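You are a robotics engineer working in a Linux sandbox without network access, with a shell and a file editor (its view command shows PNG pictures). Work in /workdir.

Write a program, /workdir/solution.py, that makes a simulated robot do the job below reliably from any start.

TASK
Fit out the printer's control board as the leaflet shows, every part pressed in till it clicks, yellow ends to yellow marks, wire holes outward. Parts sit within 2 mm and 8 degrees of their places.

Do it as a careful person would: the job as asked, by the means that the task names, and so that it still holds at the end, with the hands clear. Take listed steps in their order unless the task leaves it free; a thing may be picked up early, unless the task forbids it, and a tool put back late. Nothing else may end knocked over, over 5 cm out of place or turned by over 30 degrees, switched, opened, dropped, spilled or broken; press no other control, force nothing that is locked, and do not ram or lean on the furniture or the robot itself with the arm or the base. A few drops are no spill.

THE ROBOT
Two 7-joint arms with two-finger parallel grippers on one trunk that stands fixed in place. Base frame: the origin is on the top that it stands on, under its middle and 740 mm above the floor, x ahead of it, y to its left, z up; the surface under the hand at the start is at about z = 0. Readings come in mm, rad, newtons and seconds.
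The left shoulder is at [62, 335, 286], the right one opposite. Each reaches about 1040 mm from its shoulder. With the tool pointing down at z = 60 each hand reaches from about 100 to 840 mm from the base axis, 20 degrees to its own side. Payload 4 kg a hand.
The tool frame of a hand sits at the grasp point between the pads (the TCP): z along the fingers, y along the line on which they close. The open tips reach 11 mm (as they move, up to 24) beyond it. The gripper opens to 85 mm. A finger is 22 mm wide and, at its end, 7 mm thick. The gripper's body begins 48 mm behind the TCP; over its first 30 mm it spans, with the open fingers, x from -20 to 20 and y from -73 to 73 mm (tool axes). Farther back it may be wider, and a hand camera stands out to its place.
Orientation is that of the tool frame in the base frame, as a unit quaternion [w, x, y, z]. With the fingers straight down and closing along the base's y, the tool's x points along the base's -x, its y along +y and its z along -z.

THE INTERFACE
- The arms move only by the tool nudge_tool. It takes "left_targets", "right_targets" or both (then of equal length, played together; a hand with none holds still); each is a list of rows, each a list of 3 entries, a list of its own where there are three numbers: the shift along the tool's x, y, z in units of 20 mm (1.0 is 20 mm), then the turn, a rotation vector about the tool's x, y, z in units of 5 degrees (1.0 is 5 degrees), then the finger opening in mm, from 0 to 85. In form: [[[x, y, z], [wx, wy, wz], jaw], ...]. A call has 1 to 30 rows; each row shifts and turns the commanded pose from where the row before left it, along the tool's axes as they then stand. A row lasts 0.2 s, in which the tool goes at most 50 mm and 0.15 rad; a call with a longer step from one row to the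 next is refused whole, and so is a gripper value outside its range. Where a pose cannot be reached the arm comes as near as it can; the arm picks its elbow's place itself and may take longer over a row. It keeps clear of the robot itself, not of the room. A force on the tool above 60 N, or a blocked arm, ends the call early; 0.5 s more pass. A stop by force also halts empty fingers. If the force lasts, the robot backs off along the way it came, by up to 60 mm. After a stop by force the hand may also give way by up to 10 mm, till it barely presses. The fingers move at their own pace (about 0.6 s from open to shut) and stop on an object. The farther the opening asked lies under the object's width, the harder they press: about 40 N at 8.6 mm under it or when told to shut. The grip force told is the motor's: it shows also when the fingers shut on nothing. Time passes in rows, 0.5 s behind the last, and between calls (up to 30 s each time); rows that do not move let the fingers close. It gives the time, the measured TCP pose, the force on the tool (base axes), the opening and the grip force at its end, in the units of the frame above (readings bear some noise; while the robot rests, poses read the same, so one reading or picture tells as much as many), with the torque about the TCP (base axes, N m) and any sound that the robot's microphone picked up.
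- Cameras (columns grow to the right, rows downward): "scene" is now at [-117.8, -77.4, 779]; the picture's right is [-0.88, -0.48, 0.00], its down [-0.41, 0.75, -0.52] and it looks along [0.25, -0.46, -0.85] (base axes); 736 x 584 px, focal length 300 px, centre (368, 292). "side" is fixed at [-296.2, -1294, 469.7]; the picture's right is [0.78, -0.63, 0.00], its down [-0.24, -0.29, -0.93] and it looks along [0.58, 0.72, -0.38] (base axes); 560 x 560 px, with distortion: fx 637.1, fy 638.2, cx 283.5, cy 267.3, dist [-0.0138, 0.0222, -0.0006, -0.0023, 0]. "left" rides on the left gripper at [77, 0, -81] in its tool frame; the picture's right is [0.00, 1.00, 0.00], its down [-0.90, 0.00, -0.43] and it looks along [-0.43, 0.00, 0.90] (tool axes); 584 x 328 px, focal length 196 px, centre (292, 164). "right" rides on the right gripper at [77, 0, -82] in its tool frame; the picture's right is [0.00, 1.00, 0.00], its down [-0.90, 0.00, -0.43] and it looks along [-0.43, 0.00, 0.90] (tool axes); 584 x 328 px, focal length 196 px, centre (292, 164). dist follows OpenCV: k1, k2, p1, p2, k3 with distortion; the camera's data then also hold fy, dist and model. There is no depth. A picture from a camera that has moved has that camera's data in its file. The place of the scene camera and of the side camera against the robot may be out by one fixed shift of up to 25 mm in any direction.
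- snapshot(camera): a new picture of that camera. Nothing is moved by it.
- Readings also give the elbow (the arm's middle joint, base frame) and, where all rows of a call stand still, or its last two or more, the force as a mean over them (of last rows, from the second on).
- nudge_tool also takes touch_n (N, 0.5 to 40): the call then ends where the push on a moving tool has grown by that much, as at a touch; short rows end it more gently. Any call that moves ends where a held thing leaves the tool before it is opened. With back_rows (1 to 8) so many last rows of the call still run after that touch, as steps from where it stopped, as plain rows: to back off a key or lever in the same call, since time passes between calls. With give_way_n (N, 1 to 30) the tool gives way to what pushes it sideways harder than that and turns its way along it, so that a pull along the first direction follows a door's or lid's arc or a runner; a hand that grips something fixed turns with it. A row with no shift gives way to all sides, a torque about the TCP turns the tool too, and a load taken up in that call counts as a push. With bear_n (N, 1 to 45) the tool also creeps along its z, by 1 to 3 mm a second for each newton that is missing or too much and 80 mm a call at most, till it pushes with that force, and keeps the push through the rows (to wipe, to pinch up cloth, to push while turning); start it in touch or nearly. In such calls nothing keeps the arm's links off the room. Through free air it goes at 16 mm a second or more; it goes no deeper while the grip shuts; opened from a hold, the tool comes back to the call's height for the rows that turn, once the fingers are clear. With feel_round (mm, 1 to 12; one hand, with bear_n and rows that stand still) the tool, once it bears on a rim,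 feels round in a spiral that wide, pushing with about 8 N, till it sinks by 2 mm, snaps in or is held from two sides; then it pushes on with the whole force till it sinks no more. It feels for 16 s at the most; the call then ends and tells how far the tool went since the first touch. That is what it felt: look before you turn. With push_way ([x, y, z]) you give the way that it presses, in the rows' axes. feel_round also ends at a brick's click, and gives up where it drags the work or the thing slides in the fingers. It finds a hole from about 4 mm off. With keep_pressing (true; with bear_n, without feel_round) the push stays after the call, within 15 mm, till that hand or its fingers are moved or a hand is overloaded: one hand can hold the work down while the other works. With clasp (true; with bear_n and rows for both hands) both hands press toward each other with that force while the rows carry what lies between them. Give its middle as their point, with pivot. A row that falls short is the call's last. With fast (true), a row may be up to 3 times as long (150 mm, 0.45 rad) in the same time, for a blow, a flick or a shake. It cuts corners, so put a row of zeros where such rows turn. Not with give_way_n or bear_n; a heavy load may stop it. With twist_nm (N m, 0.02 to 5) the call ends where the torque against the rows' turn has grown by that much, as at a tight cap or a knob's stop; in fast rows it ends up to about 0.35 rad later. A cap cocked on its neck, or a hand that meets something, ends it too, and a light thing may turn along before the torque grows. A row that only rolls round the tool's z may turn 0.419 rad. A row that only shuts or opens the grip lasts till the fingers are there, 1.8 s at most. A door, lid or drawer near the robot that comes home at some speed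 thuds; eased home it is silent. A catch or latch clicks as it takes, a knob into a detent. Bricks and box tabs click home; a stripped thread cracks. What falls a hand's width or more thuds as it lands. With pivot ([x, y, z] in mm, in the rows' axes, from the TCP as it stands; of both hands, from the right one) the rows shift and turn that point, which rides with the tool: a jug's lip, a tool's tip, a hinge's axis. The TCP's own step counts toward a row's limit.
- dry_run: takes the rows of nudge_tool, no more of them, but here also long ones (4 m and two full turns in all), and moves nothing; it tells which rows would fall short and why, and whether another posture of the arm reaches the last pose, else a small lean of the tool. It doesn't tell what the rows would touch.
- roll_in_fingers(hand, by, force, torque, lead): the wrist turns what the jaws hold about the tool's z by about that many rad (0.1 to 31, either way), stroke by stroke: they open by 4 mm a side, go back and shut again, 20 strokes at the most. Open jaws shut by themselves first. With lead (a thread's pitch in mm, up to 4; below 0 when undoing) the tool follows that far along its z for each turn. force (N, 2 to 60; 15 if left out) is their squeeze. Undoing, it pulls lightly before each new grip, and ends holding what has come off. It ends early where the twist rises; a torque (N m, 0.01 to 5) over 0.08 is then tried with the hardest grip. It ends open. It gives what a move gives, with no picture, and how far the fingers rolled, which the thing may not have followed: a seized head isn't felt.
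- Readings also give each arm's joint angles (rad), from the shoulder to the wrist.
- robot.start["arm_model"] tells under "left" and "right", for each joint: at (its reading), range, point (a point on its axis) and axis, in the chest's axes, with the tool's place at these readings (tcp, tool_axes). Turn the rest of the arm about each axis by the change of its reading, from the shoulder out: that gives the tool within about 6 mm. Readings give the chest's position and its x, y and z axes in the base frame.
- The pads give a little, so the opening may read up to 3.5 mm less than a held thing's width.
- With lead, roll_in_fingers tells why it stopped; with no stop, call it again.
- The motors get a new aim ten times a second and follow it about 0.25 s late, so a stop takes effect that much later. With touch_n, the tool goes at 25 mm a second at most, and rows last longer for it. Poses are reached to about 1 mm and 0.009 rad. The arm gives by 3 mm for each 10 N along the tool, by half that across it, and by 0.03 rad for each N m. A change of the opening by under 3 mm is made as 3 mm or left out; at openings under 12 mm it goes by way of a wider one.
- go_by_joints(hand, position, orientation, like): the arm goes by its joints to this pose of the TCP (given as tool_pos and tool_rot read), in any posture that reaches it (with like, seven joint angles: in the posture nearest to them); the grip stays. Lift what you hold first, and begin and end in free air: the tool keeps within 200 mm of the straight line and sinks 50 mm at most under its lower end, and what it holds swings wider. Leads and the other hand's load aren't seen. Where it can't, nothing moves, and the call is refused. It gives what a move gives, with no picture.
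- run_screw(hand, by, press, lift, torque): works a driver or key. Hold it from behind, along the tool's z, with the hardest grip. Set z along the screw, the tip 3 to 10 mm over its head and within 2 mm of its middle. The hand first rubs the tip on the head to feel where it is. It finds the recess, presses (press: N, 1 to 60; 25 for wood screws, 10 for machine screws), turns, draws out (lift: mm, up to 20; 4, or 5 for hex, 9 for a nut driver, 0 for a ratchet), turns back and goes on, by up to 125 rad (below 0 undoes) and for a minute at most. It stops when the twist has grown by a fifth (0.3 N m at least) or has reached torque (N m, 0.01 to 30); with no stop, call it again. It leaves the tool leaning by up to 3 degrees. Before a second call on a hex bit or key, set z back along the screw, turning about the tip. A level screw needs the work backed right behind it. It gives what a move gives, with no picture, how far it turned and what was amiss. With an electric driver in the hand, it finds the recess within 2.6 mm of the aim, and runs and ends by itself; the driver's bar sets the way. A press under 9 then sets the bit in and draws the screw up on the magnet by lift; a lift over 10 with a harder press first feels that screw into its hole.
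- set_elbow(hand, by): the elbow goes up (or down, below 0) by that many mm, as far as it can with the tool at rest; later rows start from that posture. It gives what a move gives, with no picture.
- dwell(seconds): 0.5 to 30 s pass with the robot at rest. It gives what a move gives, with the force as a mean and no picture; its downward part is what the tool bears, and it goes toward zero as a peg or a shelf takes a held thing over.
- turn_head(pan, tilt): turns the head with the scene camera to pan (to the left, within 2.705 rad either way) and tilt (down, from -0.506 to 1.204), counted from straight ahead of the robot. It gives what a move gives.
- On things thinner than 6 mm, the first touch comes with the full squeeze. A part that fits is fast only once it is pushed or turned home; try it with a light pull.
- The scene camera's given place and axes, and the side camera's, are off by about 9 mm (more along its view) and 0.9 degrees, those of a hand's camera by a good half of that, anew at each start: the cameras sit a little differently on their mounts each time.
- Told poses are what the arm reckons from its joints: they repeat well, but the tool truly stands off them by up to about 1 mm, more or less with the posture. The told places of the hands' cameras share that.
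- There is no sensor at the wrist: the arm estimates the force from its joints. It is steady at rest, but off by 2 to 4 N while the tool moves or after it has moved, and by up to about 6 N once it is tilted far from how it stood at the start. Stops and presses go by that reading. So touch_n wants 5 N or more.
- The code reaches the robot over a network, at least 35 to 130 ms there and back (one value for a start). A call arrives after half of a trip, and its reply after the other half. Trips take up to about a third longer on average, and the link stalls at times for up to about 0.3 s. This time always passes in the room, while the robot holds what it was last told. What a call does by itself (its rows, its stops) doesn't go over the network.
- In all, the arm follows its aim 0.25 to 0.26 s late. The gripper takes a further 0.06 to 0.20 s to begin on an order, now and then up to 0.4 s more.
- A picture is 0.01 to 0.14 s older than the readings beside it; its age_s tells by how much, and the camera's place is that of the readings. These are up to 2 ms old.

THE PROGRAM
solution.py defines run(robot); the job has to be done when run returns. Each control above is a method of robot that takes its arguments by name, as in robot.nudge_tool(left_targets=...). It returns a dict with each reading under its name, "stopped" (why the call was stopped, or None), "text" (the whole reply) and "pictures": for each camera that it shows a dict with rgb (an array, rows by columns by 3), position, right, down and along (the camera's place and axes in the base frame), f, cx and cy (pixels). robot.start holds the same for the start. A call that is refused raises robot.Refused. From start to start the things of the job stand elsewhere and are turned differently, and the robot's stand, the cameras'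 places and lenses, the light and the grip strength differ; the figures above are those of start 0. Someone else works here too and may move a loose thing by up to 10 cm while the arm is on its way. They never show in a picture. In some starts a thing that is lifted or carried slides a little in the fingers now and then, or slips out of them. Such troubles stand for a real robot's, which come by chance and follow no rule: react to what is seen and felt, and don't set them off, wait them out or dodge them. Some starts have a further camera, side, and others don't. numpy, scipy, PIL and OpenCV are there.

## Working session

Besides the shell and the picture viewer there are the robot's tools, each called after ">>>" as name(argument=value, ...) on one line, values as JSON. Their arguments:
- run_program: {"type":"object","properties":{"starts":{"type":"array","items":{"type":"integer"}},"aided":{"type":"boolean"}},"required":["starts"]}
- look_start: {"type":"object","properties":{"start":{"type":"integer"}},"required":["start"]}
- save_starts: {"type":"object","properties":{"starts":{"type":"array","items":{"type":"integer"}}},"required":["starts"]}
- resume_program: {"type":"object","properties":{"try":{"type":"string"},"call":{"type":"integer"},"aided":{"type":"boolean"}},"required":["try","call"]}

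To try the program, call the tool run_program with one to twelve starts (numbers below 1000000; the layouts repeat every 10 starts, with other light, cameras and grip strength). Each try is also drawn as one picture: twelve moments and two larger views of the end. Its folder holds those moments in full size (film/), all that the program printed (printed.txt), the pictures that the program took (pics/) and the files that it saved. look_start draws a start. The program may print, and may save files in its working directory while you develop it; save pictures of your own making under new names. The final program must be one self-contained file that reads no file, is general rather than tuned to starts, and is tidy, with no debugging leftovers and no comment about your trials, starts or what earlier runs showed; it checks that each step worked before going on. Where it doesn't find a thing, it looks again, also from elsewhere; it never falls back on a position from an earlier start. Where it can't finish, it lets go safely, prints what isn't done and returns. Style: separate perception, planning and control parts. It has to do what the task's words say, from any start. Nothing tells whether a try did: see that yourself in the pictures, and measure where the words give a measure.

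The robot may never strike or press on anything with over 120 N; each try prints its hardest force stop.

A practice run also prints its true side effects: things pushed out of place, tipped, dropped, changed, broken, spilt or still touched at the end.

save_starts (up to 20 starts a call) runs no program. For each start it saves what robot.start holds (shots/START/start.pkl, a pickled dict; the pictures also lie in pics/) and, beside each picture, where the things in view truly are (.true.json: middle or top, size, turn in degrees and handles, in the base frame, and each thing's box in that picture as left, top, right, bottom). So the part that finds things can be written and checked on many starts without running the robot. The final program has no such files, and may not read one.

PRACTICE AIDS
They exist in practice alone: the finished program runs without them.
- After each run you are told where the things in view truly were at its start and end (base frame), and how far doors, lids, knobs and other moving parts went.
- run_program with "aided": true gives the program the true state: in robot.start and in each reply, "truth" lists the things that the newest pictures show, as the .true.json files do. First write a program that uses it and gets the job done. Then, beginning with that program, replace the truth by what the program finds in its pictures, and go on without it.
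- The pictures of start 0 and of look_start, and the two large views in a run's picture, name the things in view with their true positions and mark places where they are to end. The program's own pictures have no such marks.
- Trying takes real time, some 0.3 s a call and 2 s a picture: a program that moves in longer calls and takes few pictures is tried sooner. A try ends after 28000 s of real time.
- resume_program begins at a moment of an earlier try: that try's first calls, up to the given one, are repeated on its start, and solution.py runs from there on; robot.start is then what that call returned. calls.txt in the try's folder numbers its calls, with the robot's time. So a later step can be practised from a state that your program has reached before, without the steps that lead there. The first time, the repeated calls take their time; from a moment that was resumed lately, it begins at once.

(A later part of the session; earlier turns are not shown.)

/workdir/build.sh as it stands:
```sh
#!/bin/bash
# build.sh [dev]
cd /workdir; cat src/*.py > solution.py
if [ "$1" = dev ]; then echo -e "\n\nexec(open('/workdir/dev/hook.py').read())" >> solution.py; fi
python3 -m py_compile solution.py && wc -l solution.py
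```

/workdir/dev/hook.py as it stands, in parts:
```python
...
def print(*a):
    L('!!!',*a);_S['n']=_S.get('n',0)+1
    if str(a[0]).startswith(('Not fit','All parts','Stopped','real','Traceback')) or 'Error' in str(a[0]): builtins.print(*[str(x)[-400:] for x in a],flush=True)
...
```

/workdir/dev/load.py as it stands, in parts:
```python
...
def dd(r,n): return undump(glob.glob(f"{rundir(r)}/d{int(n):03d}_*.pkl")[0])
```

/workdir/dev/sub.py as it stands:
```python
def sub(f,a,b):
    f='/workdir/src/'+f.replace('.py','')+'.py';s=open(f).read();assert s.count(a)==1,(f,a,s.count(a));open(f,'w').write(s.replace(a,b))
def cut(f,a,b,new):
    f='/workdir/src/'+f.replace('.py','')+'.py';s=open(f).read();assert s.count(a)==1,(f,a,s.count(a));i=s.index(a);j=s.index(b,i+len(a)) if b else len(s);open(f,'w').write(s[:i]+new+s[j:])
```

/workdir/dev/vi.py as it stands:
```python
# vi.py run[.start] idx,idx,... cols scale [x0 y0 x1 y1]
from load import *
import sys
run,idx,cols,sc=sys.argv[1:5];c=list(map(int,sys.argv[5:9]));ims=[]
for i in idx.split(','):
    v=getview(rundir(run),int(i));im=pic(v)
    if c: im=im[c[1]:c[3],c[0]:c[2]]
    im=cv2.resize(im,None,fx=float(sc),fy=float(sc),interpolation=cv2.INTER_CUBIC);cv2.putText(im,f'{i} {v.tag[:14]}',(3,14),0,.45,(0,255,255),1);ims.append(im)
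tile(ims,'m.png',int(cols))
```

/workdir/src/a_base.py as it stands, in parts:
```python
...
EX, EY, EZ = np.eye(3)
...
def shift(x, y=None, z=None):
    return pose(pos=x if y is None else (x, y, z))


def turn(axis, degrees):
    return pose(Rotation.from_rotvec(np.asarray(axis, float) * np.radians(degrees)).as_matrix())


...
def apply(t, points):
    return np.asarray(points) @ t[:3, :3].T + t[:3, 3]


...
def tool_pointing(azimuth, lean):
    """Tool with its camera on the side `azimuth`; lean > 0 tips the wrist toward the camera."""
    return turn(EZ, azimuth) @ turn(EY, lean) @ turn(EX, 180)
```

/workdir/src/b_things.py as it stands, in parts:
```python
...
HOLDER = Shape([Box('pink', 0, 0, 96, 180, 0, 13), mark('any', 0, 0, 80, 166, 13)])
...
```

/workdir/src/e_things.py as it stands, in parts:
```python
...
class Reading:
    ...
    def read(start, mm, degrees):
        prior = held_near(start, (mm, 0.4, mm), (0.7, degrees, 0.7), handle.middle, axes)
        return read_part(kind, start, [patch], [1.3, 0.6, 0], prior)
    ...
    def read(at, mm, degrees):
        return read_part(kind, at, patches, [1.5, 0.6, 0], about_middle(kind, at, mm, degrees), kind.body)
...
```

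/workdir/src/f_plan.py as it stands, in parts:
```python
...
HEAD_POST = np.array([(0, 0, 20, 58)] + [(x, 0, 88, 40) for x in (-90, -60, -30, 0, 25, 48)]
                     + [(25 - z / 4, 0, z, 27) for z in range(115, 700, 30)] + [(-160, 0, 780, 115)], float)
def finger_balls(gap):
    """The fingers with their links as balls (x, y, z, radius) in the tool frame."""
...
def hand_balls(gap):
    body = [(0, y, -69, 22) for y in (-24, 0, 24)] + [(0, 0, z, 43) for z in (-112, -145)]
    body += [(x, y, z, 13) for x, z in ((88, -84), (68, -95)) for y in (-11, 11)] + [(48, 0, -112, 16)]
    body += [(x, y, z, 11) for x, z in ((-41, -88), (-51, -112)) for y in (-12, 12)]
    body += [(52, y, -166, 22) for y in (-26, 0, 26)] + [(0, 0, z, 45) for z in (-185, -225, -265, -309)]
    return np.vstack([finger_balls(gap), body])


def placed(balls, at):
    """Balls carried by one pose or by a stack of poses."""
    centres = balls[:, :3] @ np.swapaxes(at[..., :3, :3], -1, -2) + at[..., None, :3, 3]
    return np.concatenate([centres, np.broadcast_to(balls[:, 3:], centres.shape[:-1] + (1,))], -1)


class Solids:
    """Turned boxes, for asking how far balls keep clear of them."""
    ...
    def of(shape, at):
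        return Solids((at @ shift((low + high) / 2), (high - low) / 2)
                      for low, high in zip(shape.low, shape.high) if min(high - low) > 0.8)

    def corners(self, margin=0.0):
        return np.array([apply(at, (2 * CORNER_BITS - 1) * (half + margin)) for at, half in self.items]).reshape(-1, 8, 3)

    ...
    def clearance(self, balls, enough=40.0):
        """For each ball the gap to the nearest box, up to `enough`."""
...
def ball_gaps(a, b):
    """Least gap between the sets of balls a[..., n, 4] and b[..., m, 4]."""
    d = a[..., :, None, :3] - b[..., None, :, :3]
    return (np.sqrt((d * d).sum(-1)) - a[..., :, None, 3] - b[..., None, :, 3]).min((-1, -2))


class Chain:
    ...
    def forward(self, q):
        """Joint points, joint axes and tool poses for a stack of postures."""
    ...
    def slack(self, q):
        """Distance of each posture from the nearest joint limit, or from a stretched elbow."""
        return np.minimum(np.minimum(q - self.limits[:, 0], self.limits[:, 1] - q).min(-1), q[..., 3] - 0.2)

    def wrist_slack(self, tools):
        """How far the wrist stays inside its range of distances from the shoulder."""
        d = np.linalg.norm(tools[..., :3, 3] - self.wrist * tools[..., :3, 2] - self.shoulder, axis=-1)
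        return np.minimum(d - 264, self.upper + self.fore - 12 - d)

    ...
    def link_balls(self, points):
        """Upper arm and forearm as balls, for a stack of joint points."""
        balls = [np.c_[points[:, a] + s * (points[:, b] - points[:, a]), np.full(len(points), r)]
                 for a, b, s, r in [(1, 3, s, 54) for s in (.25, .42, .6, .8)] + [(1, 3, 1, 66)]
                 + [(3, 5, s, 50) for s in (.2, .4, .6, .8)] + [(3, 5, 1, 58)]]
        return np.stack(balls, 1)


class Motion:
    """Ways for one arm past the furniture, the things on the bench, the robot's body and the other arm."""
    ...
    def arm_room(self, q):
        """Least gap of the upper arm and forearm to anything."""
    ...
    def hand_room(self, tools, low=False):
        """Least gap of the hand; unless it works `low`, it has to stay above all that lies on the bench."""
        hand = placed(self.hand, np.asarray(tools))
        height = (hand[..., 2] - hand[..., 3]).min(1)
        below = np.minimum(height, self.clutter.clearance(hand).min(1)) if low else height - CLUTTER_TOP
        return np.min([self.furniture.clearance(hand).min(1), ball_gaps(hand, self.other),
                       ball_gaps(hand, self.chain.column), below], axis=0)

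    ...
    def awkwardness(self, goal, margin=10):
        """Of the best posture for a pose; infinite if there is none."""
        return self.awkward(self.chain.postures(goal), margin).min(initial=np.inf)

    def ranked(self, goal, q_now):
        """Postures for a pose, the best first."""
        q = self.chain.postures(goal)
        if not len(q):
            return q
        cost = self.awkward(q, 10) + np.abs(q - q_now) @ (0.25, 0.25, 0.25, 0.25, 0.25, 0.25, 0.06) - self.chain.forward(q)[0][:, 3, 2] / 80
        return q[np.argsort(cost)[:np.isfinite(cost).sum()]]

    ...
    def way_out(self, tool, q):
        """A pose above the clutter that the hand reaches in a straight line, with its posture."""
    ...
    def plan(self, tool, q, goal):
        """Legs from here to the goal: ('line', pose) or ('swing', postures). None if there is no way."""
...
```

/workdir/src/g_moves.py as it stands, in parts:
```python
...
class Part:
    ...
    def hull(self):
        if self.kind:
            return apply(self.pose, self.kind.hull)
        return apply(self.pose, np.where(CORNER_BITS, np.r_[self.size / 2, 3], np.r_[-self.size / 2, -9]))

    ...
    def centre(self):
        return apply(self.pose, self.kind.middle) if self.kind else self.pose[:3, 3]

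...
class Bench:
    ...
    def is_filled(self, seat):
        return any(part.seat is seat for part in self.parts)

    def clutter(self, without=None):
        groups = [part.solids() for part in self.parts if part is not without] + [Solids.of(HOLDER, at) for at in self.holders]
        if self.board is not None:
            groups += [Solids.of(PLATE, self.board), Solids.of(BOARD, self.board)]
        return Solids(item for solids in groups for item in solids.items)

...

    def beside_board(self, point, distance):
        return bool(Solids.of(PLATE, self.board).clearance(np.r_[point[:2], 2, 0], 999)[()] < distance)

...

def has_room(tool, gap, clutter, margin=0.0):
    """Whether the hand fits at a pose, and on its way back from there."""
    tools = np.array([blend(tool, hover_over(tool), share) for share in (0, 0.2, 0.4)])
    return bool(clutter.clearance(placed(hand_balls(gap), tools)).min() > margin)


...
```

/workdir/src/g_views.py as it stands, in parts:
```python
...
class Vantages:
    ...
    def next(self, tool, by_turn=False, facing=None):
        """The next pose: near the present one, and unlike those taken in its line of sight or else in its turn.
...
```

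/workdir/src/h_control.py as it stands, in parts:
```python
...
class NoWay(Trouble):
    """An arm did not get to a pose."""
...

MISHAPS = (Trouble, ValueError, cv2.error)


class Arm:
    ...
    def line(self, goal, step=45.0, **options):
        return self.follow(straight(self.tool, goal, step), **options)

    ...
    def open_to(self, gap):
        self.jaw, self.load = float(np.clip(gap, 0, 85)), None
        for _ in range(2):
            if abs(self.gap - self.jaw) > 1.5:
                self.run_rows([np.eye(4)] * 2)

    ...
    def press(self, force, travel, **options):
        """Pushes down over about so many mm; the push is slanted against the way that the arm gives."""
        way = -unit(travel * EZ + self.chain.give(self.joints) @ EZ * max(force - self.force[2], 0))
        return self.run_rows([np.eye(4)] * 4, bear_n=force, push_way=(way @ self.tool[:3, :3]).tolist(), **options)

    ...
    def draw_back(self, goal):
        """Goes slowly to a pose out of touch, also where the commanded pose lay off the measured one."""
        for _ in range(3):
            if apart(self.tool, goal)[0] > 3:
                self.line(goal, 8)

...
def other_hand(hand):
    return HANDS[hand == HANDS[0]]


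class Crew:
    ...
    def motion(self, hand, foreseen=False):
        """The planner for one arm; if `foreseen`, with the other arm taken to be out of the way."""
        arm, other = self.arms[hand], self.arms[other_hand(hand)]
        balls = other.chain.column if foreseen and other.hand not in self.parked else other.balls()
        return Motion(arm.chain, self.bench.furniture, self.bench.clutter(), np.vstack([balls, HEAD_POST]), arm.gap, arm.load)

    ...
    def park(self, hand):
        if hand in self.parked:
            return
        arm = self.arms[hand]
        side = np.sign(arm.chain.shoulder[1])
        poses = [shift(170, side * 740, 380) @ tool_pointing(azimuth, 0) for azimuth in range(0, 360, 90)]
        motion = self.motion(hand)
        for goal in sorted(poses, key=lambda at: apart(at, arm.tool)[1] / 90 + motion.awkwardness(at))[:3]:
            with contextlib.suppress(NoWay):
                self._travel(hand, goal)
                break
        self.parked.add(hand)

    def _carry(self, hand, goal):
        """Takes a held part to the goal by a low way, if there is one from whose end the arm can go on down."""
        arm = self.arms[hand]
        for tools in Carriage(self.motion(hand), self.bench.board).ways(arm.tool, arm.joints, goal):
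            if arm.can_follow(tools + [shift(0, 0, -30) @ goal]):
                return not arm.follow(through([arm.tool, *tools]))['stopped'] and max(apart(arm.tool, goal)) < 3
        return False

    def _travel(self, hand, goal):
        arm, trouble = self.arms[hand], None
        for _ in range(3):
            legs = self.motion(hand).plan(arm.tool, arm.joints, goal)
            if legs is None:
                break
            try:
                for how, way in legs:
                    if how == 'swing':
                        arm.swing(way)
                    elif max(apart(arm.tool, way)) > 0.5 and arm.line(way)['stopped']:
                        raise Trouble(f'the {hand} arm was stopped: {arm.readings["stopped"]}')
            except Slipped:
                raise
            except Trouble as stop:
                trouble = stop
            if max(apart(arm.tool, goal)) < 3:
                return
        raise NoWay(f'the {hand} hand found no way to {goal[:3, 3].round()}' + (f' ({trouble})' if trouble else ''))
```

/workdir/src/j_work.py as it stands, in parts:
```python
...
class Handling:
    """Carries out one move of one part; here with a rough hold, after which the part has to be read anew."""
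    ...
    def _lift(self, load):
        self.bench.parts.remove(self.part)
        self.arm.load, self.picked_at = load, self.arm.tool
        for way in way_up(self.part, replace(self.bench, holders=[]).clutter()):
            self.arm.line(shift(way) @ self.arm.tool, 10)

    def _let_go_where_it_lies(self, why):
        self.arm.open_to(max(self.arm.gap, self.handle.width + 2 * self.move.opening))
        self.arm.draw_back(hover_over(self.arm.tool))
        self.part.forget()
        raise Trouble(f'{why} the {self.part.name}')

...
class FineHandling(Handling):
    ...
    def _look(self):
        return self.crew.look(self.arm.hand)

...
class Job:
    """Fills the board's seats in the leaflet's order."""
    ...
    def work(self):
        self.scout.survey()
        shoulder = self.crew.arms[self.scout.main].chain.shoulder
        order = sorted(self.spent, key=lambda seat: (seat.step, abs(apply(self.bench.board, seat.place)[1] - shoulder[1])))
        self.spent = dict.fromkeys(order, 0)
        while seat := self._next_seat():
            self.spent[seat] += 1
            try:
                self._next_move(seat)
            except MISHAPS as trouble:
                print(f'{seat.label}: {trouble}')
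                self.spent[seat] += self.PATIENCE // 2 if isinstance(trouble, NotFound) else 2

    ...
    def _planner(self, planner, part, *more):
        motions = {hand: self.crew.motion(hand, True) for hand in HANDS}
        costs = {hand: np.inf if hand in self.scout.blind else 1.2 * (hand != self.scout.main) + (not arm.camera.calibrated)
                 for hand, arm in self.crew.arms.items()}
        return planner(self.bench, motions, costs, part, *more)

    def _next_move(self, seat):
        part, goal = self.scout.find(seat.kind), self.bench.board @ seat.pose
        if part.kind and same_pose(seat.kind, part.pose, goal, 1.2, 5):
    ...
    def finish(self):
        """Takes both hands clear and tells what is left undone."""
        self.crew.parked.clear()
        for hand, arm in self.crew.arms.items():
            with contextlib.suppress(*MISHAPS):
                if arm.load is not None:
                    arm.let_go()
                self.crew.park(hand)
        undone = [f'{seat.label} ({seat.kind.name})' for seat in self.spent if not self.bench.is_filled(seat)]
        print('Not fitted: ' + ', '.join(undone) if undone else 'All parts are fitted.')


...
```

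View /workdir/pics/m.png

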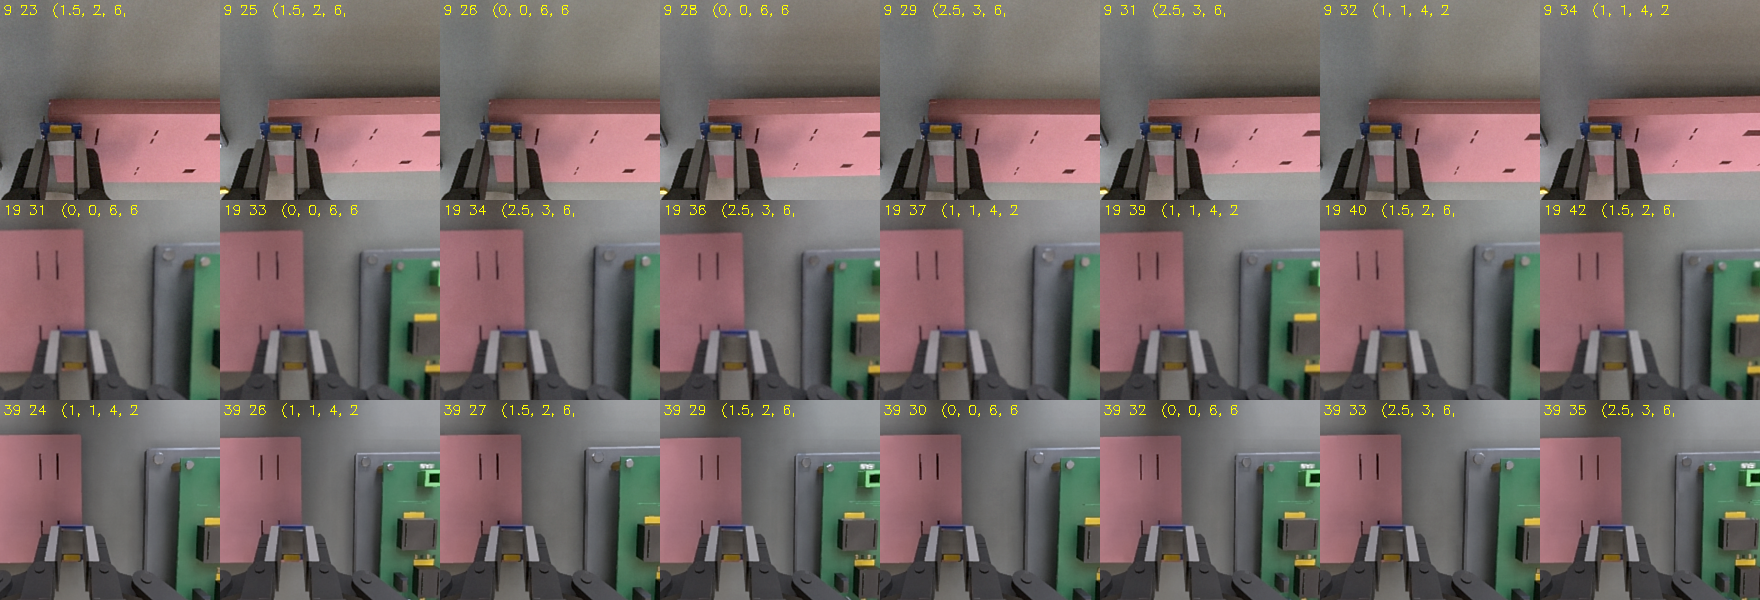

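```bash
cd /workdir; cp dev/extra_base.py dev/extra.py; cat > /tmp/a.py <<'E'
from load import *
for r,ns in (('21.29',(126,127,133,135)),('21.24',(111,))):
  for n in ns:
    m,tool,q,goal=dd(r,n)
    old=len(np.arange(115,800,30))+7
    print(n,tool[:3,3],q,goal[:3,3],'hand_room',m.hand_room([tool]),m.hand_room([tool],low=True),'arm',m.arm_room(q[None]),'slack',m.chain.slack(q), m.chain.wrist_slack(tool))
    m.other=np.vstack([m.other[:-old],HEAD_POST])
    print('  new arm',m.arm_room(q[None]),m.way_out(tool,q) is not None, m.plan(tool,q,goal) is not None)
E
dev/py /tmp/a.py; cat src/g_views.py
```

```text
126 [ 141.9 -211.6   74.4] [ 1.71  0.92  0.63  1.34 -0.57  1.16 -1.41] [170. 740. 380.] hand_room [-16.19] [21.69] arm [-73.75] slack 0.8800400000000002 139.51756302199624
  new arm [-7.47] True True
127 [ 141.9 -211.6   74.4] [ 1.71  0.92  0.63  1.34 -0.57  1.16 -1.41] [170. 740. 380.] hand_room [-16.19] [21.69] arm [-73.75] slack 0.8800400000000002 139.51756302199624
  new arm [-7.47] True True
133 [ 141.9 -211.6   74.2] [ 1.71  0.92  0.62  1.34 -0.57  1.16 -1.41] [ 175.12 -206.75   89.9 ] hand_room [-16.85] [8.78] arm [-73.76] slack 0.8800400000000002 139.55063872963365
  new arm [-7.48] True True
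135 [ 141.9 -211.6   74.1] [ 1.71  0.92  0.62  1.34 -0.57  1.16 -1.41] [ 149.57 -190.62   85.83] hand_room [-17.17] [7.81] arm [-73.76] slack 0.8800400000000002 139.56715158286443
  new arm [-7.48] True True
111 [110.4 126.6  64.2] [ 1.74  0.7   0.4   1.78 -0.33  0.75 -1.71] [ 95.66 135.05  61.54] hand_room [-26.08] [24.25] arm [-34.91] slack 0.7507300000000001 208.94478124787537
  new arm [15.59] True True


# ======================================================================================
# Planning: where to look from
# ======================================================================================

NEAR_RAYS = ((0, -0.3), (-0.7, -0.2), (0.7, -0.2), (0, -0.58), (0, 0.3))
WIDE_RAYS = ((0, -0.35),)


class Vantages:
    """Tool poses from which a hand's camera sees a point along one of its rays, from `depth` or farther."""

    TURNS = np.array([tool_pointing(azimuth, lean) for azimuth in range(0, 360, 30) for lean in (-45, -25.5, 0, 20)])

    def __init__(self, motion, mount, blockers, target, depth, rays):
        self.motion, self.taken = motion, []
        cameras, hand = self.TURNS @ mount, placed(motion.hand, self.TURNS)
        hangs = cameras[:, 2, 3] - (hand[..., 2] - hand[..., 3]).min(1)
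        tools, ways, depths = [], [], []
        for ray, lowest in itertools.product(rays, (40, 85, 150)):
            way = cameras[:, :3, :3] @ np.r_[ray, 1]
            far = np.maximum(depth + lowest - 40, (lowest + hangs - target[2]) / np.maximum(-way[:, 2], 0.1))
            tools.append(self.TURNS.copy())
            tools[-1][:, :3, 3] = target - far[:, None] * way - cameras[:, :3, 3]
            ways.append(way)
            depths.append(far)
        tools, ways, depths = np.concatenate(tools), np.concatenate(ways), np.concatenate(depths)
        lengths = np.linalg.norm(ways, axis=1)
        sights, lengths = ways / lengths[:, None], lengths * depths
        keep = (sights[:, 2] < -0.6) & (motion.chain.wrist_slack(tools) > 8)
        self.tools, self.sights, lengths, depths = tools[keep], sights[keep], lengths[keep], depths[keep]
        self.costs = depths / 50
        if keep.any():
            room = motion.hand_room(self.tools, low=True)
            along = np.geomspace(16, lengths, 12).T[..., None]
            line = np.concatenate([target - along * self.sights[:, None], np.zeros_like(along)], -1)
            robot = ball_gaps(line, np.vstack([motion.chain.column, motion.other]))
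            hidden = np.clip(1 - blockers.clearance(line).min(1) / 7, 0, 2) + 3 * np.clip(1 - robot / 15, 0, 2)
            self.costs += np.where(room > 12, 2 * np.maximum(1 - room / 30, 0), np.inf) + 1.5 * hidden

    def next(self, tool, by_turn=False, facing=None):
        """The next pose: near the present one, and unlike those taken in its line of sight or else in its turn.

        With `facing`, a line of sight along that axis is preferred.
        """
        if not len(self.tools):
            return None

        def degrees_from(other):
            return np.degrees(np.arccos(np.clip(((self.tools[:, :3, :3] * other[:3, :3]).sum((1, 2)) - 1) / 2, -1, 1)))
        turns, mm = degrees_from(tool), np.linalg.norm(self.tools[:, :3, 3] - tool[:3, 3], axis=1)
        costs = self.costs + turns / 120 + mm / 800
        if facing is not None:
            costs -= 6 * np.minimum(np.abs(self.sights @ facing), 0.7)
        if self.taken and by_turn:
            costs -= 6 * np.minimum(np.min([degrees_from(self.tools[i]) for i in self.taken], axis=0) / 80, 1)
        elif self.taken:
            angles = np.degrees(np.arccos(np.clip(self.sights @ self.sights[self.taken].T, -1, 1))).min(1)
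            costs += 0.7 * (turns > 45) - 4 * np.minimum(angles / 45, 1)
        least, best = np.inf, None
        for i in np.argsort(costs)[:120]:
            if costs[i] >= least - 0.2:
                break
            cost = costs[i] + self.motion.awkwardness(self.tools[i])
            least, best = min((least, best), (cost, i), key=lambda choice: choice[0])
            self.costs[i] += np.inf if np.isinf(cost) else 0
        if best is None:
            return None
        self.costs[best] = np.inf
        self.taken.append(best)
        return self.tools[best]


def showing_poses(motion, mount, tool, middle, backdrop):
    """Tool poses like the given one from which the camera has a backdrop behind the middle of a held part."""
    sight = tool[:3, :3] @ unit(middle - mount[:3, 3])
    spots, edges = backdrop
    spots = np.c_[spots, np.zeros(len(spots))]
    room = np.minimum(edges.clearance(spots + (0, 0, 8, 0), 70), ball_gaps(spots[:, None], np.vstack([motion.chain.column, motion.other])))
    tools, costs = [], []
    for steep, yaw, height in itertools.product((58, 35), (0, -35, 35), (70, 105)):
        more = max(0, np.degrees(np.arccos(-sight[2])) - steep)
        turned = turn(EZ, yaw) @ turn(unit(np.cross(sight, -EZ) + 1e-9), more) @ pose(tool[:3, :3])
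        ray = turned[:3, :3] @ unit(middle - mount[:3, 3])
        tools.append(np.tile(turned, (len(spots), 1, 1)))
        tools[-1][:, :3, 3] = spots[:, :3] + ray * (height - spots[:, 2:3]) / ray[2] - apply(turned, middle)
        costs.append(np.linalg.norm(tools[-1][:, :3, 3] - tool[:3, 3], axis=1) / 120 + (70 - room) / 10 + (more + abs(yaw) + height) / 40)
    tools = np.concatenate(tools)[np.argsort(np.concatenate(costs))[:400]]
    return (at for at in tools[motion.hand_room(tools, low=True) > 22] if motion.awkwardness(at) < 1.5)


def overhead_poses(motion, mount, tool, x, y, height):
    """Tool poses whose camera looks straight down on a strip across the bench, the handiest first."""
    tools = []
    for side, ahead, up in itertools.product((-1, 1), (0, 40, 80, -40), (0, 50)):
        turned = tool_pointing(90 * side, -25.5)
        at = shift(np.array([x + ahead, y - side * height / 3, height + up]) - apply(turned, mount[:3, 3])) @ turned
        tools.append((abs(ahead) / 40 + up / 40 + apart(tool, at)[1] / 120, at))
    return (at for _, at in sorted(tools, key=lambda t: t[0])
            if motion.hand_room([at])[0] > 20 and motion.awkwardness(at, 20) < 2)
```

```bash
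cd /workdir; cat > /tmp/e.py <<'E'
exec(open('/workdir/dev/sub.py').read())
sub('g_moves','''    def beside_board(self, point, distance):''','''    def holder_round(self, part):
        """The holder in whose slots a part sticks, if any."""
        points = np.c_[apply(part.pose, part.kind.shape.corners()), 0] if False else np.c_[part.hull, np.zeros(len(part.hull))]
        return next((at for at in self.holders if part.kind and Solids.of(HOLDER, at).clearance(points).min() < -2.5), None)

    def beside_board(self, point, distance):''')
sub('g_moves','''np.c_[apply(part.pose, part.kind.shape.corners()), 0] if False else ''','')
sub('g_moves','''def has_room(tool''','''def steadying_poses(motion, holder, point):
    """Tool poses in which shut fingers hold a holder down, as near to a point of it as the other arm allows."""
    leans = np.array([(a, lean, b) for a in range(0, 360, 30) for lean in (10, 25, 40) for b in range(0, 360, 90)])
    turns = np.array([turn(EZ, a) @ turn(EY, lean) @ tool_pointing(b, 0) for a, lean, b in leans])
    tips = placed(finger_balls(0), turns)
    turns[:, :3, 3] = -tips[np.arange(len(tips)), tips[..., 2].argmin(1), :3]
    rated = []
    for spot in apply(holder, [(x, y, HOLDER.high[0, 2]) for x in (-22, 22) for y in range(-66, 67, 22)]):
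        tools = shift(spot) @ turns
        gaps = ball_gaps(placed(motion.hand, tools), motion.other)
        costs = np.linalg.norm(spot - point) / 30 + leans[:, 1] / 25 + np.maximum(50 - gaps, 0) / 6
        fits = (gaps > 20) & (motion.hand_room(shift(0, 0, 25) @ tools, low=True) > 15) & (motion.chain.wrist_slack(tools) > 15)
        rated += zip(costs[fits], tools[fits])
    rated = [(cost + motion.awkwardness(tool, 15), tool) for cost, tool in sorted(rated, key=lambda way: way[0])[:300]]
    return [tool for cost, tool in sorted(rated, key=lambda way: way[0]) if np.isfinite(cost)]


def has_room(tool''')
sub('h_control','''    def _carry(self, hand, goal):''','''    @contextlib.contextmanager
    def holding_down(self, hand, holder, point):
        """While this lasts, one hand presses a holder on the bench. The other one stays where it is."""
        arm = self.arms[hand]
        arm.open_to(0)
        self.parked.discard(hand)
        try:
            for tool in steadying_poses(self.motion(hand), holder, point)[:20:4]:
                with contextlib.suppress(NoWay):
                    self._travel(hand, shift(0, 0, 25) @ tool)
                    break
            else:
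                raise NoWay(f'the {hand} hand could not be brought over the holder')
            arm.line(shift(0, 0, 1) @ tool, 4, touch_n=10)
            arm.press(STEADYING_FORCE, 4, keep_pressing=True)
            try:
                yield
            finally:
                arm.draw_back(shift(0, 0, 25) @ tool)
        finally:
            self.park(hand)

    def _carry(self, hand, goal):''')
sub('h_control','''MISHAPS = (Trouble, ValueError, cv2.error)
''','''MISHAPS = (Trouble, ValueError, cv2.error)
STEADYING_FORCE = 20.0
''')
sub('h_control','''            legs = self.motion(hand).plan(arm.tool, arm.joints, goal)
            if legs is None:
                break
''','''            motion = self.motion(hand)
            legs = motion.plan(arm.tool, arm.joints, goal)
            if legs is None:
                if motion.way_out(arm.tool, arm.joints) or arm.tool[2, 3] > 300:
                    break
                arm.line(shift(0, 0, 40) @ arm.tool, 8, touch_n=10)
                continue
''')
sub('j_work','''        self.bench.parts.remove(self.part)
        self.arm.load, self.picked_at = load, self.arm.tool
        for way''','''        self.picked_at, holder = self.arm.tool, self.bench.holder_round(self.part)
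        if holder is not None:
            self._pull_out(holder)
        self.bench.parts.remove(self.part)
        self.arm.load = load
        for way''')
sub('j_work','''    def _let_go_where_it_lies(self, why):''','''    def _pull_out(self, holder):
        """Draws the part's pins out of a holder, which is light and would come along if it were not held."""
        try:
            with self.crew.holding_down(other_hand(self.arm.hand), holder, self.part.centre):
                self.arm.line(shift(0, 0, 14) @ self.arm.tool, 2)
        except NoWay:
            self._let_go_where_it_lies('the other hand found no way to the holder under')

    def _let_go_where_it_lies(self, why):''')
sub('j_work','''                self.spent[seat] += self.PATIENCE''','''                self.crew.parked.clear()
                self.spent[seat] += self.PATIENCE''')
sub('j_work','''                 for hand, arm in self.crew.arms.items()}
        return planner''','''                 for hand, arm in self.crew.arms.items()}
        holder = self.bench.holder_round(part)
        if holder is not None:
            costs['right' if part.centre[1] > holder[1, 3] else 'left'] += 6
        return planner''')
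E
python3 /tmp/e.py; cat >> dev/extra.py <<'E'

# ---- experiment: radio out of the holder
def _ns(s): return next((x for x in s.spent if x.label=='RADIO' and not s.bench.is_filled(x) and s.spent[x]<8),None)
Job._next_seat=_ns
_li=Handling._lift
def _l(s,load):
    _li(s,load);s._look()
Handling._lift=_l
E
./build.sh dev
cat > /tmp/a.py <<'E'
from load import *
bench,motions,hc,part,seat,m=dd('21.29',123)
print(bench.holder_round(part), part.hull[:,2].min())
ml,mr=motions['left'],motions['right']
tool=m.start@m.grasp.tool
q=ml.ranked(tool,np.zeros(7))[0]
hand=hand_balls(26)
balls=np.vstack([ml.chain.column,ml.chain.link_balls(ml.chain.forward(q)[0])[0],placed(hand[hand[:,3]>7],tool),HEAD_POST])
M=Motion(mr.chain,bench.furniture,bench.clutter(),balls,0)
t=time.time();P=steadying_poses(M,bench.holder_round(part),part.centre);print(time.time()-t,len(P))
for p in P[:20:4]: print(p[:3,3],p[:3,2],p[:3,0],M.awkwardness(p),ball_gaps(placed(M.hand,p),M.other))
E
dev/py /tmp/a.py
```

```text
3386 solution.py
[[  -1.      0.      0.    211.26]
 [  -0.     -1.      0.01 -437.94]
 [   0.      0.01    1.     -0.08]
 [   0.      0.      0.      1.  ]] 7.7065191473422034
1.1511187553405762 122
[ 230.46 -488.41   38.79] [ 0.32  0.56 -0.77] [-0.38 -0.66 -0.64] 0.0 53.34764280958454
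[ 186.43 -466.48   38.69] [ 0.32  0.56 -0.77] [-0.38 -0.66 -0.64] 0.6002179352928055 55.288756595058445
[ 178.34 -492.1    36.25] [ 0.    0.64 -0.77] [-1.  0.  0.] 0.0 52.55123741132262
[ 184.91 -496.23   36.25] [-0.32  0.56 -0.77] [-0.87 -0.5   0.  ] 0.0 49.261062137060804
[ 237.8  -518.16   36.36] [ 0.32  0.56 -0.77] [ 0.87 -0.5  -0.  ] 0.0 59.70174009560371
```

>>> run_program(starts=[9,19,39], aided=true)

```text
start 9: the program ran to its end; ended at 1517 s after 735 calls; force stops 0; side effects: none; picture: runs/023_start9/film.png
truly, at the start (base frame, mm): stepper driver middle [336.0, -83.0, 7.0], turned -161.0 degrees; stepper driver middle [62.0, -26.0, 7.0], turned -135.0 degrees; stepper driver middle [395.0, -118.0, 11.0], turned 44.0 degrees; stepper driver middle [329.0, -255.0, 11.0], turned -117.0 degrees; extruder driver middle [151.0, -114.0, 7.0], turned 76.0 degrees; blade fuse middle [251.0, -604.0, 3.0], turned -84.0 degrees; blade fuse middle [347.0, 13.0, 3.0], turned 165.0 degrees; blade fuse middle [44.0, -252.0, 3.0], turned -162.0 degrees; wide terminal block middle [334.0, 141.0, 7.0], turned -4.0 degrees; wide terminal block middle [385.0, -252.0, 7.0], turned 122.0 degrees; narrow terminal block middle [306.0, 75.0, 6.0], turned 87.0 degrees; narrow terminal block middle [358.0, -185.0, 6.0], turned 154.0 degrees; plug-in relay middle [141.0, 207.0, 8.0], turned 74.0 degrees; radio module middle [243.0, -350.0, 16.0], turned 89.0 degrees; fan bridge middle [371.0, -547.0, 16.0], turned -72.0 degrees; leaflet middle [541.0, -163.0, 133.0], turned -94.0 degrees
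truly, at the end (base frame, mm): stepper driver middle [336.0, -83.0, 7.0], turned -161.0 degrees; stepper driver middle [62.0, -26.0, 7.0], turned -135.0 degrees; stepper driver middle [395.0, -118.0, 11.0], turned 44.0 degrees; stepper driver middle [329.0, -255.0, 11.0], turned -117.0 degrees; extruder driver middle [151.0, -114.0, 7.0], turned 76.0 degrees; blade fuse middle [251.0, -604.0, 3.0], turned -84.0 degrees; blade fuse middle [347.0, 13.0, 3.0], turned 165.0 degrees; blade fuse middle [44.0, -252.0, 3.0], turned -162.0 degrees; wide terminal block middle [334.0, 141.0, 7.0], turned -4.0 degrees; wide terminal block middle [385.0, -252.0, 7.0], turned 122.0 degrees; narrow terminal block middle [306.0, 75.0, 6.0], turned 87.0 degrees; narrow terminal block middle [358.0, -185.0, 6.0], turned 154.0 degrees; plug-in relay middle [141.0, 207.0, 8.0], turned 74.0 degrees; radio module middle [196.0, -272.0, 45.0], turned 91.0 degrees; fan bridge middle [371.0, -547.0, 16.0], turned -72.0 degrees; new fan middle [205.0, 600.0, 8.0], turned -82.0 degrees
Not fitted: E (extruder driver), Z2 (stepper driver), Z1 (stepper driver), Y (stepper driver), X (stepper driver), 20A (20 A fuse), 15A (15 A fuse), 10A (10 A fuse), RELAY (relay), RADIO (radio module), FAN (narrow terminal block), HOT END (narrow terminal block), BED (wide terminal block), POWER (wide terminal block), FANS (fan bridge)
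real 2 troubles 956s cpu 210s sim 1517s views 225 calls 735 mem 301

start 19: the program ran to its end; ended at 535 s after 220 calls; force stops 0; side effects: none; picture: runs/023_start19/film.png
truly, at the start (base frame, mm): stepper driver middle [336.0, -83.0, 7.0], turned -161.0 degrees; stepper driver middle [62.0, -26.0, 7.0], turned -135.0 degrees; stepper driver middle [395.0, -118.0, 11.0], turned 44.0 degrees; stepper driver middle [329.0, -255.0, 11.0], turned -117.0 degrees; extruder driver middle [151.0, -114.0, 7.0], turned 76.0 degrees; blade fuse middle [251.0, -604.0, 3.0], turned -84.0 degrees; blade fuse middle [347.0, 13.0, 3.0], turned 165.0 degrees; blade fuse middle [44.0, -252.0, 3.0], turned -162.0 degrees; wide terminal block middle [334.0, 141.0, 7.0], turned -4.0 degrees; wide terminal block middle [385.0, -252.0, 7.0], turned 122.0 degrees; narrow terminal block middle [306.0, 75.0, 6.0], turned 87.0 degrees; narrow terminal block middle [358.0, -185.0, 6.0], turned 154.0 degrees; plug-in relay middle [141.0, 207.0, 8.0], turned 74.0 degrees; radio module middle [243.0, -350.0, 16.0], turned 89.0 degrees; fan bridge middle [371.0, -547.0, 16.0], turned -72.0 degrees; leaflet middle [541.0, -163.0, 133.0], turned -94.0 degrees
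truly, at the end (base frame, mm): stepper driver middle [336.0, -83.0, 7.0], turned -161.0 degrees; stepper driver middle [62.0, -26.0, 7.0], turned -135.0 degrees; stepper driver middle [395.0, -118.0, 11.0], turned 44.0 degrees; stepper driver middle [329.0, -255.0, 11.0], turned -117.0 degrees; extruder driver middle [151.0, -114.0, 7.0], turned 76.0 degrees; blade fuse middle [251.0, -604.0, 3.0], turned -84.0 degrees; blade fuse middle [347.0, 13.0, 3.0], turned 165.0 degrees; blade fuse middle [44.0, -252.0, 3.0], turned -162.0 degrees; wide terminal block middle [334.0, 141.0, 7.0], turned -4.0 degrees; wide terminal block middle [385.0, -252.0, 7.0], turned 122.0 degrees; narrow terminal block middle [306.0, 75.0, 6.0], turned 87.0 degrees; narrow terminal block middle [358.0, -185.0, 6.0], turned 154.0 degrees; plug-in relay middle [141.0, 207.0, 8.0], turned 74.0 degrees; radio module middle [249.0, -356.0, 16.0], turned 90.0 degrees; fan bridge middle [371.0, -547.0, 16.0], turned -72.0 degrees; new fan middle [205.0, 600.0, 8.0], turned -82.0 degrees
Not fitted: E (extruder driver), Z2 (stepper driver), Z1 (stepper driver), Y (stepper driver), X (stepper driver), 20A (20 A fuse), 15A (15 A fuse), 10A (10 A fuse), RELAY (relay), RADIO (radio module), FAN (narrow terminal block), HOT END (narrow terminal block), BED (wide terminal block), POWER (wide terminal block), FANS (fan bridge)
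~~~~~~~~~~~~~~~~^^
  File "solution.py", line 3040, in carry_out
    self._take()
    ~~~~~~~~~~^^
  File "solution.py", line 3071, in _take
    self._lift(np.array([(*apply(inverse(self.arm.tool), self.part.centre), 18)]))
    ~~~~~~~~~~^^^^^^^^^^^^^^^^^^^^^^^^^^^^^^^^^^^^^^^^^^^^^^^^^^^^^^^^^^^^^^^^^^^^
  File "<string>", line 33, in _l
AttributeError: 'Handling' object has no attribute '_look'

real 3 troubles 346s cpu 124s sim 535s views 50 calls 220 mem 293

start 39: the program ran to its end; ended at 682 s after 277 calls; force stops 0; side effects: none; picture: runs/023_start39/film.png
truly, at the start (base frame, mm): stepper driver middle [336.0, -83.0, 7.0], turned -161.0 degrees; stepper driver middle [395.0, -118.0, 11.0], turned 44.0 degrees; stepper driver middle [329.0, -255.0, 11.0], turned -117.0 degrees; extruder driver middle [151.0, -114.0, 7.0], turned 76.0 degrees; blade fuse middle [251.0, -604.0, 3.0], turned -84.0 degrees; blade fuse middle [347.0, 13.0, 3.0], turned 165.0 degrees; blade fuse middle [44.0, -252.0, 3.0], turned -162.0 degrees; wide terminal block middle [334.0, 141.0, 7.0], turned -4.0 degrees; wide terminal block middle [385.0, -252.0, 7.0], turned 122.0 degrees; narrow terminal block middle [306.0, 75.0, 6.0], turned 87.0 degrees; narrow terminal block middle [358.0, -185.0, 6.0], turned 154.0 degrees; plug-in relay middle [141.0, 207.0, 8.0], turned 74.0 degrees; radio module middle [243.0, -350.0, 16.0], turned 89.0 degrees; fan bridge middle [371.0, -547.0, 16.0], turned -72.0 degrees; leaflet middle [541.0, -163.0, 133.0], turned -94.0 degrees; thing middle [554.0, 280.0, 83.0], turned 90.0 degrees
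truly, at the end (base frame, mm): stepper driver middle [336.0, -83.0, 7.0], turned -161.0 degrees; stepper driver middle [395.0, -118.0, 11.0], turned 44.0 degrees; stepper driver middle [329.0, -255.0, 11.0], turned -117.0 degrees; extruder driver middle [151.0, -114.0, 7.0], turned 76.0 degrees; blade fuse middle [251.0, -604.0, 3.0], turned -84.0 degrees; blade fuse middle [347.0, 13.0, 3.0], turned 165.0 degrees; blade fuse middle [44.0, -252.0, 3.0], turned -162.0 degrees; wide terminal block middle [334.0, 141.0, 7.0], turned -4.0 degrees; wide terminal block middle [385.0, -252.0, 7.0], turned 122.0 degrees; narrow terminal block middle [306.0, 75.0, 6.0], turned 87.0 degrees; narrow terminal block middle [358.0, -185.0, 6.0], turned 154.0 degrees; plug-in relay middle [141.0, 207.0, 8.0], turned 74.0 degrees; radio module middle [194.0, -298.0, 25.0], turned 108.0 degrees; fan bridge middle [371.0, -547.0, 16.0], turned -72.0 degrees; new fan middle [205.0, 600.0, 8.0], turned -82.0 degrees; broken fan middle [305.0, 600.0, 8.0], turned -102.0 degrees
Not fitted: E (extruder driver), Z2 (stepper driver), Z1 (stepper driver), Y (stepper driver), X (stepper driver), 20A (20 A fuse), 15A (15 A fuse), 10A (10 A fuse), RELAY (relay), RADIO (radio module), FAN (narrow terminal block), HOT END (narrow terminal block), BED (wide terminal block), POWER (wide terminal block), FANS (fan bridge)
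~~~~~~~~~~~~~~~~^^
  File "solution.py", line 3040, in carry_out
    self._take()
    ~~~~~~~~~~^^
  File "solution.py", line 3071, in _take
    self._lift(np.array([(*apply(inverse(self.arm.tool), self.part.centre), 18)]))
    ~~~~~~~~~~^^^^^^^^^^^^^^^^^^^^^^^^^^^^^^^^^^^^^^^^^^^^^^^^^^^^^^^^^^^^^^^^^^^^
  File "<string>", line 33, in _l
AttributeError: 'Handling' object has no attribute '_look'

real 3 troubles 397s cpu 105s sim 682s views 54 calls 277 mem 299
```

```bash
cd /workdir; for s in 9 19 39; do n=$(grep -n "MOVE" runs/023_start$s/log.txt | head -1 | cut -d: -f1); echo == $s; W=150 dev/lg 23.$s $n $((n+48)) | grep -v " go "; done
```

```text
== 9
 MOVE d006_plan RADIO radio module [242.8 -350.5 16.] left h2 tilt 4>4 cost 9.1 [2.3 4.] SEAT 1.7s pad [0.2 0. 23.3]
 #67 218 nu1 l [302.4 -180.8 128.9] F [2.3 -1.6 -0.4] g 85.3 _views<calibrate
 view 18 _views<calibrate
 view 19 _views<calibrate
 #73 240 nu1 l [226.4 -180.2 141.1] F [0.7 -1.8 -0.9] g 85.3 _views<calibrate
 view 20 _views<calibrate
 view 21 _views<calibrate
 #79 254 nu2 l [301.9 -82.4 58.2] F [2.3 0.5 -1.3] g 85.3 _views<calibrate
 view 22 _views<calibrate
 #81 255 nu2 l [301.6 -82.5 108.1] F [2. -1. -1.] g 85.3 _views<calibrate
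 #84 261 nu1 l [197.3 -96.9 92.8] F [1.8 1. -0.2] g 85.3 _views<calibrate
 view 23 _views<calibrate
 CAL d007_cal [-3.1 1.3 -0.1 -0.2 0.1 -0.1] board [245.6 -180.3 25.6 0. 0.1 -0.1] 0.8 8.4s
 CAL d008_cal [-3. 1.3 -0.1 -0.2 0.1 -0.1] board [245.6 -180.3 25.6 0. 0.1 -0.] 0.8 7.2s
 #87 279 nu1 l [197.2 -97.1 113.3] F [3.6 -0.8 -1.2] g 37.7 _reach
 #90 287 nu1 l [242.8 -347.6 78.2] F [2.8 0.5 0.3] g 37.7 _reach
 #91 288 nu1 l [243.3 -345.3 71.9] F [2.6 0.2 -0.4] g 37.7 _reach
 #92 288 nu1 l [242.9 -346.1 75.8] F [3.8 -0.1 -1.3] g 37.7 _reach
 view 24 _confirm<_take
 CONF d009_conf 24 [0.4 -0.2 -0.] 0.6deg expl 0.69 TRUE radio module d[-0.2 0.7 0.] yaw89.0 tilt0
 #94 291 nu7 l [242.6 -348.9 38.9] F [2. -0.5 -1.4] g 37.7 t11 feel_along<_get_round
 view 25 _confirm<_take
 CONF d010_conf 25 [0.5 -0.4 0.] 0.5deg expl 0.72 TRUE radio module d[-0.7 1.1 0.] yaw89.0 tilt0
 #96 292 nu3 l [243.5 -349.1 38.8] F [1.5 -0.8 -1.8] g 37.7 t10 _take
 #97 294 nu3 l [243.5 -349.1 38.9] F [1.3 0. -1.6] g 26.0 grip<_take
 #100 303 nu2 r [234.2 -485.3 63.1] F [-0.9 0.4 -0.6] g 0.0 holding_down<__enter__
 #101 305 nu6 r [235.2 -485.3 39.8] F [-0.5 -0.8 0.2] g 0.0 t10 holding_down<__enter__
 #102 306 nu4 r [234.4 -486.2 38.1] F [-0.6 -1.6 19.7] g 0.0 {'bear_n': 20.0} press<press
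 PRESS [-0.8 -0.9 -1.7] 0.4deg None None
== 19
 MOVE d011_plan RADIO radio module [243.2 -350.4 16.] left h2 tilt 4>4 cost 9.2 [2.3 4.] SEAT 1.7s pad [0.6 0. 23.7]
 view 31 _views<calibrate
 view 32 _views<calibrate
 #106 261 nu1 l [226.1 -179.7 141.4] F [0.4 -0.3 -1.5] g 85.2 _views<calibrate
 view 33 _views<calibrate
 view 34 _views<calibrate
 #112 283 nu2 l [302.1 -82. 57.6] F [0.6 -0.2 0.3] g 85.2 _views<calibrate
 view 35 _views<calibrate
 #114 284 nu2 l [303. -81.7 108.4] F [-0.2 -0.6 -1.8] g 85.2 _views<calibrate
 #117 290 nu1 l [197.5 -96.9 93.4] F [0.8 -1.6 0.3] g 85.2 _views<calibrate
 view 36 _views<calibrate
 CAL d012_cal [-1. -3.3 0.3 0.5 0.6 0.6] board [243.8 -179.4 25.6 0.1 0.2 -0.1] 0.8 9.9s
 CAL d013_cal [-1.1 -3.3 0.3 0.5 0.6 0.6] board [243.8 -179.4 25.6 0.1 0.1 -0.1] 0.8 7.8s
 #120 311 nu1 l [196.9 -97.1 113.5] F [0.2 -1.3 -1.8] g 37.7 _reach
 #123 319 nu1 l [243.3 -346.3 76.1] F [-0.7 -0.8 -0.5] g 37.7 _reach
 view 37 _confirm<_take
 CONF d014_conf 37 [-1.2 0.4 -0.] 0.1deg expl 0.73 TRUE radio module d[0.9 0. 0.] yaw89.0 tilt0
 #125 321 nu7 l [242. -348. 39.6] F [-0.5 -0.4 -2.] g 37.7 t11 feel_along<_get_round
 view 38 _confirm<_take
 CONF d015_conf 38 [-0.4 -0.4 0.] 0.0deg expl 0.63 TRUE radio module d[1.4 0.4 0.] yaw89.0 tilt0
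 #127 323 nu3 l [241.9 -348.6 42.2] F [-1.2 -1.9 0.1] g 16.8 grip<_take
 #129 327 nu5 l [241.4 -346.2 74.9] F [0. -1.6 -2.5] g 37.9 draw_back<_let_go_where_it_lies
!!! RADIO: the fingers did not close rightly on the unread part
== 39
 MOVE d005_plan RADIO radio module [243.6 -350.6 15.9] left h2 tilt 4>4 cost 9.1 [2.3 4.] SEAT 1.8s pad [0.2 0. 23.3]
 #66 210 nu1 l [303.2 -179.5 128.6] F [-2.3 1.1 0.5] g 85.2 _views<calibrate
 view 16 _views<calibrate
 #70 225 nu1 l [246.1 -197.9 141.6] F [-0.7 0.3 1.9] g 85.2 _views<calibrate
 view 17 _views<calibrate
 view 18 _views<calibrate
 #75 236 nu1 l [246.5 -161.4 141.9] F [-0.8 1.1 1.6] g 85.2 _views<calibrate
 view 19 _views<calibrate
 #79 245 nu2 l [301.7 -82.1 57.5] F [1.1 0.3 1.9] g 85.2 _views<calibrate
 view 20 _views<calibrate
 #81 246 nu2 l [300.8 -81.9 107.3] F [1.3 -1.2 0.7] g 85.2 _views<calibrate
 #84 252 nu1 l [197.9 -97.7 93.5] F [-1.6 0.2 5.1] g 85.2 _views<calibrate
 view 21 _views<calibrate
 CAL d006_cal [1.9 -3.9 2.1 -0.2 -0.3 0.1] board [245.2 -179.9 25.6 0. 0.1 0.] 0.8 9.4s
 CAL d007_cal [2. -3.9 2.1 -0.3 -0.3 0.1] board [245.2 -179.9 25.6 0. 0.1 0.] 0.8 7.6s
 #87 271 nu1 l [196.9 -97.7 113.4] F [-1.9 2. 2.8] g 37.5 _reach
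 #90 278 nu1 l [243.9 -347.8 77.7] F [-1. 0.6 2.] g 37.5 _reach
 #91 279 nu1 l [243.1 -345.2 72.8] F [-1.4 -0.8 3.7] g 37.5 _reach
 view 22 _confirm<_take
 CONF d008_conf 22 [-0.5 -0.1 -0.] 0.5deg expl 0.80 TRUE radio module d[-0. 0.7 0.1] yaw89.0 tilt0
 #93 282 nu7 l [243. -349.3 38.1] F [0. -1. 3.7] g 37.5 t11 feel_along<_get_round
 view 23 _confirm<_take
 CONF d009_conf 23 [0.1 -0. 0.] 0.2deg expl 0.78 TRUE radio module d[-0.1 0.8 0.1] yaw89.0 tilt0
 #95 283 nu2 l [242.9 -349.3 39.6] F [-0.9 -0.9 2.7] g 37.5 t10 _take
 #96 284 nu3 l [242.9 -349.4 39.7] F [-1.6 -1.3 3.1] g 26.0 grip<_take
 #99 291 nu2 r [229.6 -485. 62.8] F [1.1 1.7 -0.1] g 0.0 holding_down<__enter__
 #100 293 nu6 r [230.5 -484.7 39.5] F [3. -1.7 -0.5] g 0.0 t10 holding_down<__enter__
 #101 294 nu4 r [230.1 -485. 38.4] F [4.6 -1.7 20.5] g 0.0 {'bear_n': 20.0} press<press
 PRESS [-0.4 -0.3 -1.1] 0.8deg None None
 #102 296 nu8 l [241.6 -349.9 48.8] F [-0.4 -4.9 -5.6] g 17.1 _pull_out<_lift
```

```bash
cd /workdir; for s in 9 39; do n=$(grep -n "PRESS" runs/023_start$s/log.txt | head -1 | cut -d: -f1); echo == $s; W=170 dev/lg 23.$s $n $((n+22)) | grep -v " go "; done; python3 dev/vi.py 23.9 25,26,27,28 2 1.3
```

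```text
== 9
 PRESS [-0.8 -0.9 -1.7] 0.4deg None None
 #103 308 nu7 l [243.2 -350.2 47.9] F [1.6 -6.9 -10.3] g 26.0 _pull_out<_lift
 #104 310 nu3 r [234. -484. 58.8] F [0.7 -1.3 -0.2] g 0.0 draw_back<holding_down
 #105 310 nu1 r [234.2 -486.2 63.1] F [0.5 -0.7 -0.3] g 0.0 draw_back<holding_down
 #109 317 nu5 l [243.9 -347.6 103.3] F [1.7 -1.2 -2.4] g 26.0 _lift<_l
 view 26 _l<_take
 #112 322 nu27 l [208.8 -252.5 92.1] F [2.7 -0.9 -2.5] g 15.6 STOP: the held thing left the tool; the commanded pose is now the measured one {'stopped in row 11 (left han
 #113 323 nu3 l [209. -252.5 92.1] F [2.9 -0.8 -2.5] g 0.0 grip<_carry
!!! RADIO: the left hand lost its part
== 39
 PRESS [-0.4 -0.3 -1.1] 0.8deg None None
 #102 296 nu8 l [241.6 -349.9 48.8] F [-0.4 -4.9 -5.6] g 17.1 _pull_out<_lift
 #103 298 nu4 r [230.1 -486. 57.2] F [1.5 0.4 -1.3] g 0.0 draw_back<holding_down
 #104 298 nu1 r [229.9 -485.8 63.5] F [1.6 -0.1 0.4] g 0.0 draw_back<holding_down
 #108 305 nu5 l [244.5 -347. 102.] F [-0.7 0.5 -1.1] g 17.1 _lift<_l
 #109 306 nu3 l [244.5 -347.2 102.] F [-0.8 0.4 -0.8] g 17.1 grip<_lift
 #111 309 nu5 l [243.6 -350.2 64.7] F [0. 1.8 0.3] g 17.1 _carry<_c
 CARRY True 37mm 0deg 1.1s [1.3, 1.1, -0.0, 0.7, -0.0, 1.2, 0.3]
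 view 24 _read_hold<_lay_down
 HAND d010_hand 24 [1. 0.1 1.1 0.2 -0.1 -0.] expl 0.78 0.3s TRUE radio module d[1.6 0.8 -4.9] yaw89.0 tilt3
 #113 312 nu9 l [242.9 -350.4 44.7] F [-0.5 1.2 4.3] g 17.1 t10 STOP feel_along<_lower
 #114 313 nu1 l [242.7 -349.6 46.1] F [-2. 0.4 1.2] g 17.1 feel_along<_lower
 #115 314 nu5 l [242.9 -349.4 44.7] F [-1.5 4.5 7.2] g 17.1 t10 feel_along<_lower
 #117 318 nu5 l [243.3 -347.3 75.9] F [-0.7 -0.2 1.5] g 38.1 draw_back<_release
 #118 318 nu1 l [243.1 -347.4 80.] F [1.1 -1.2 -0.8] g 38.1 draw_back<_release
!!! RADIO: the left hand lost its hold
```

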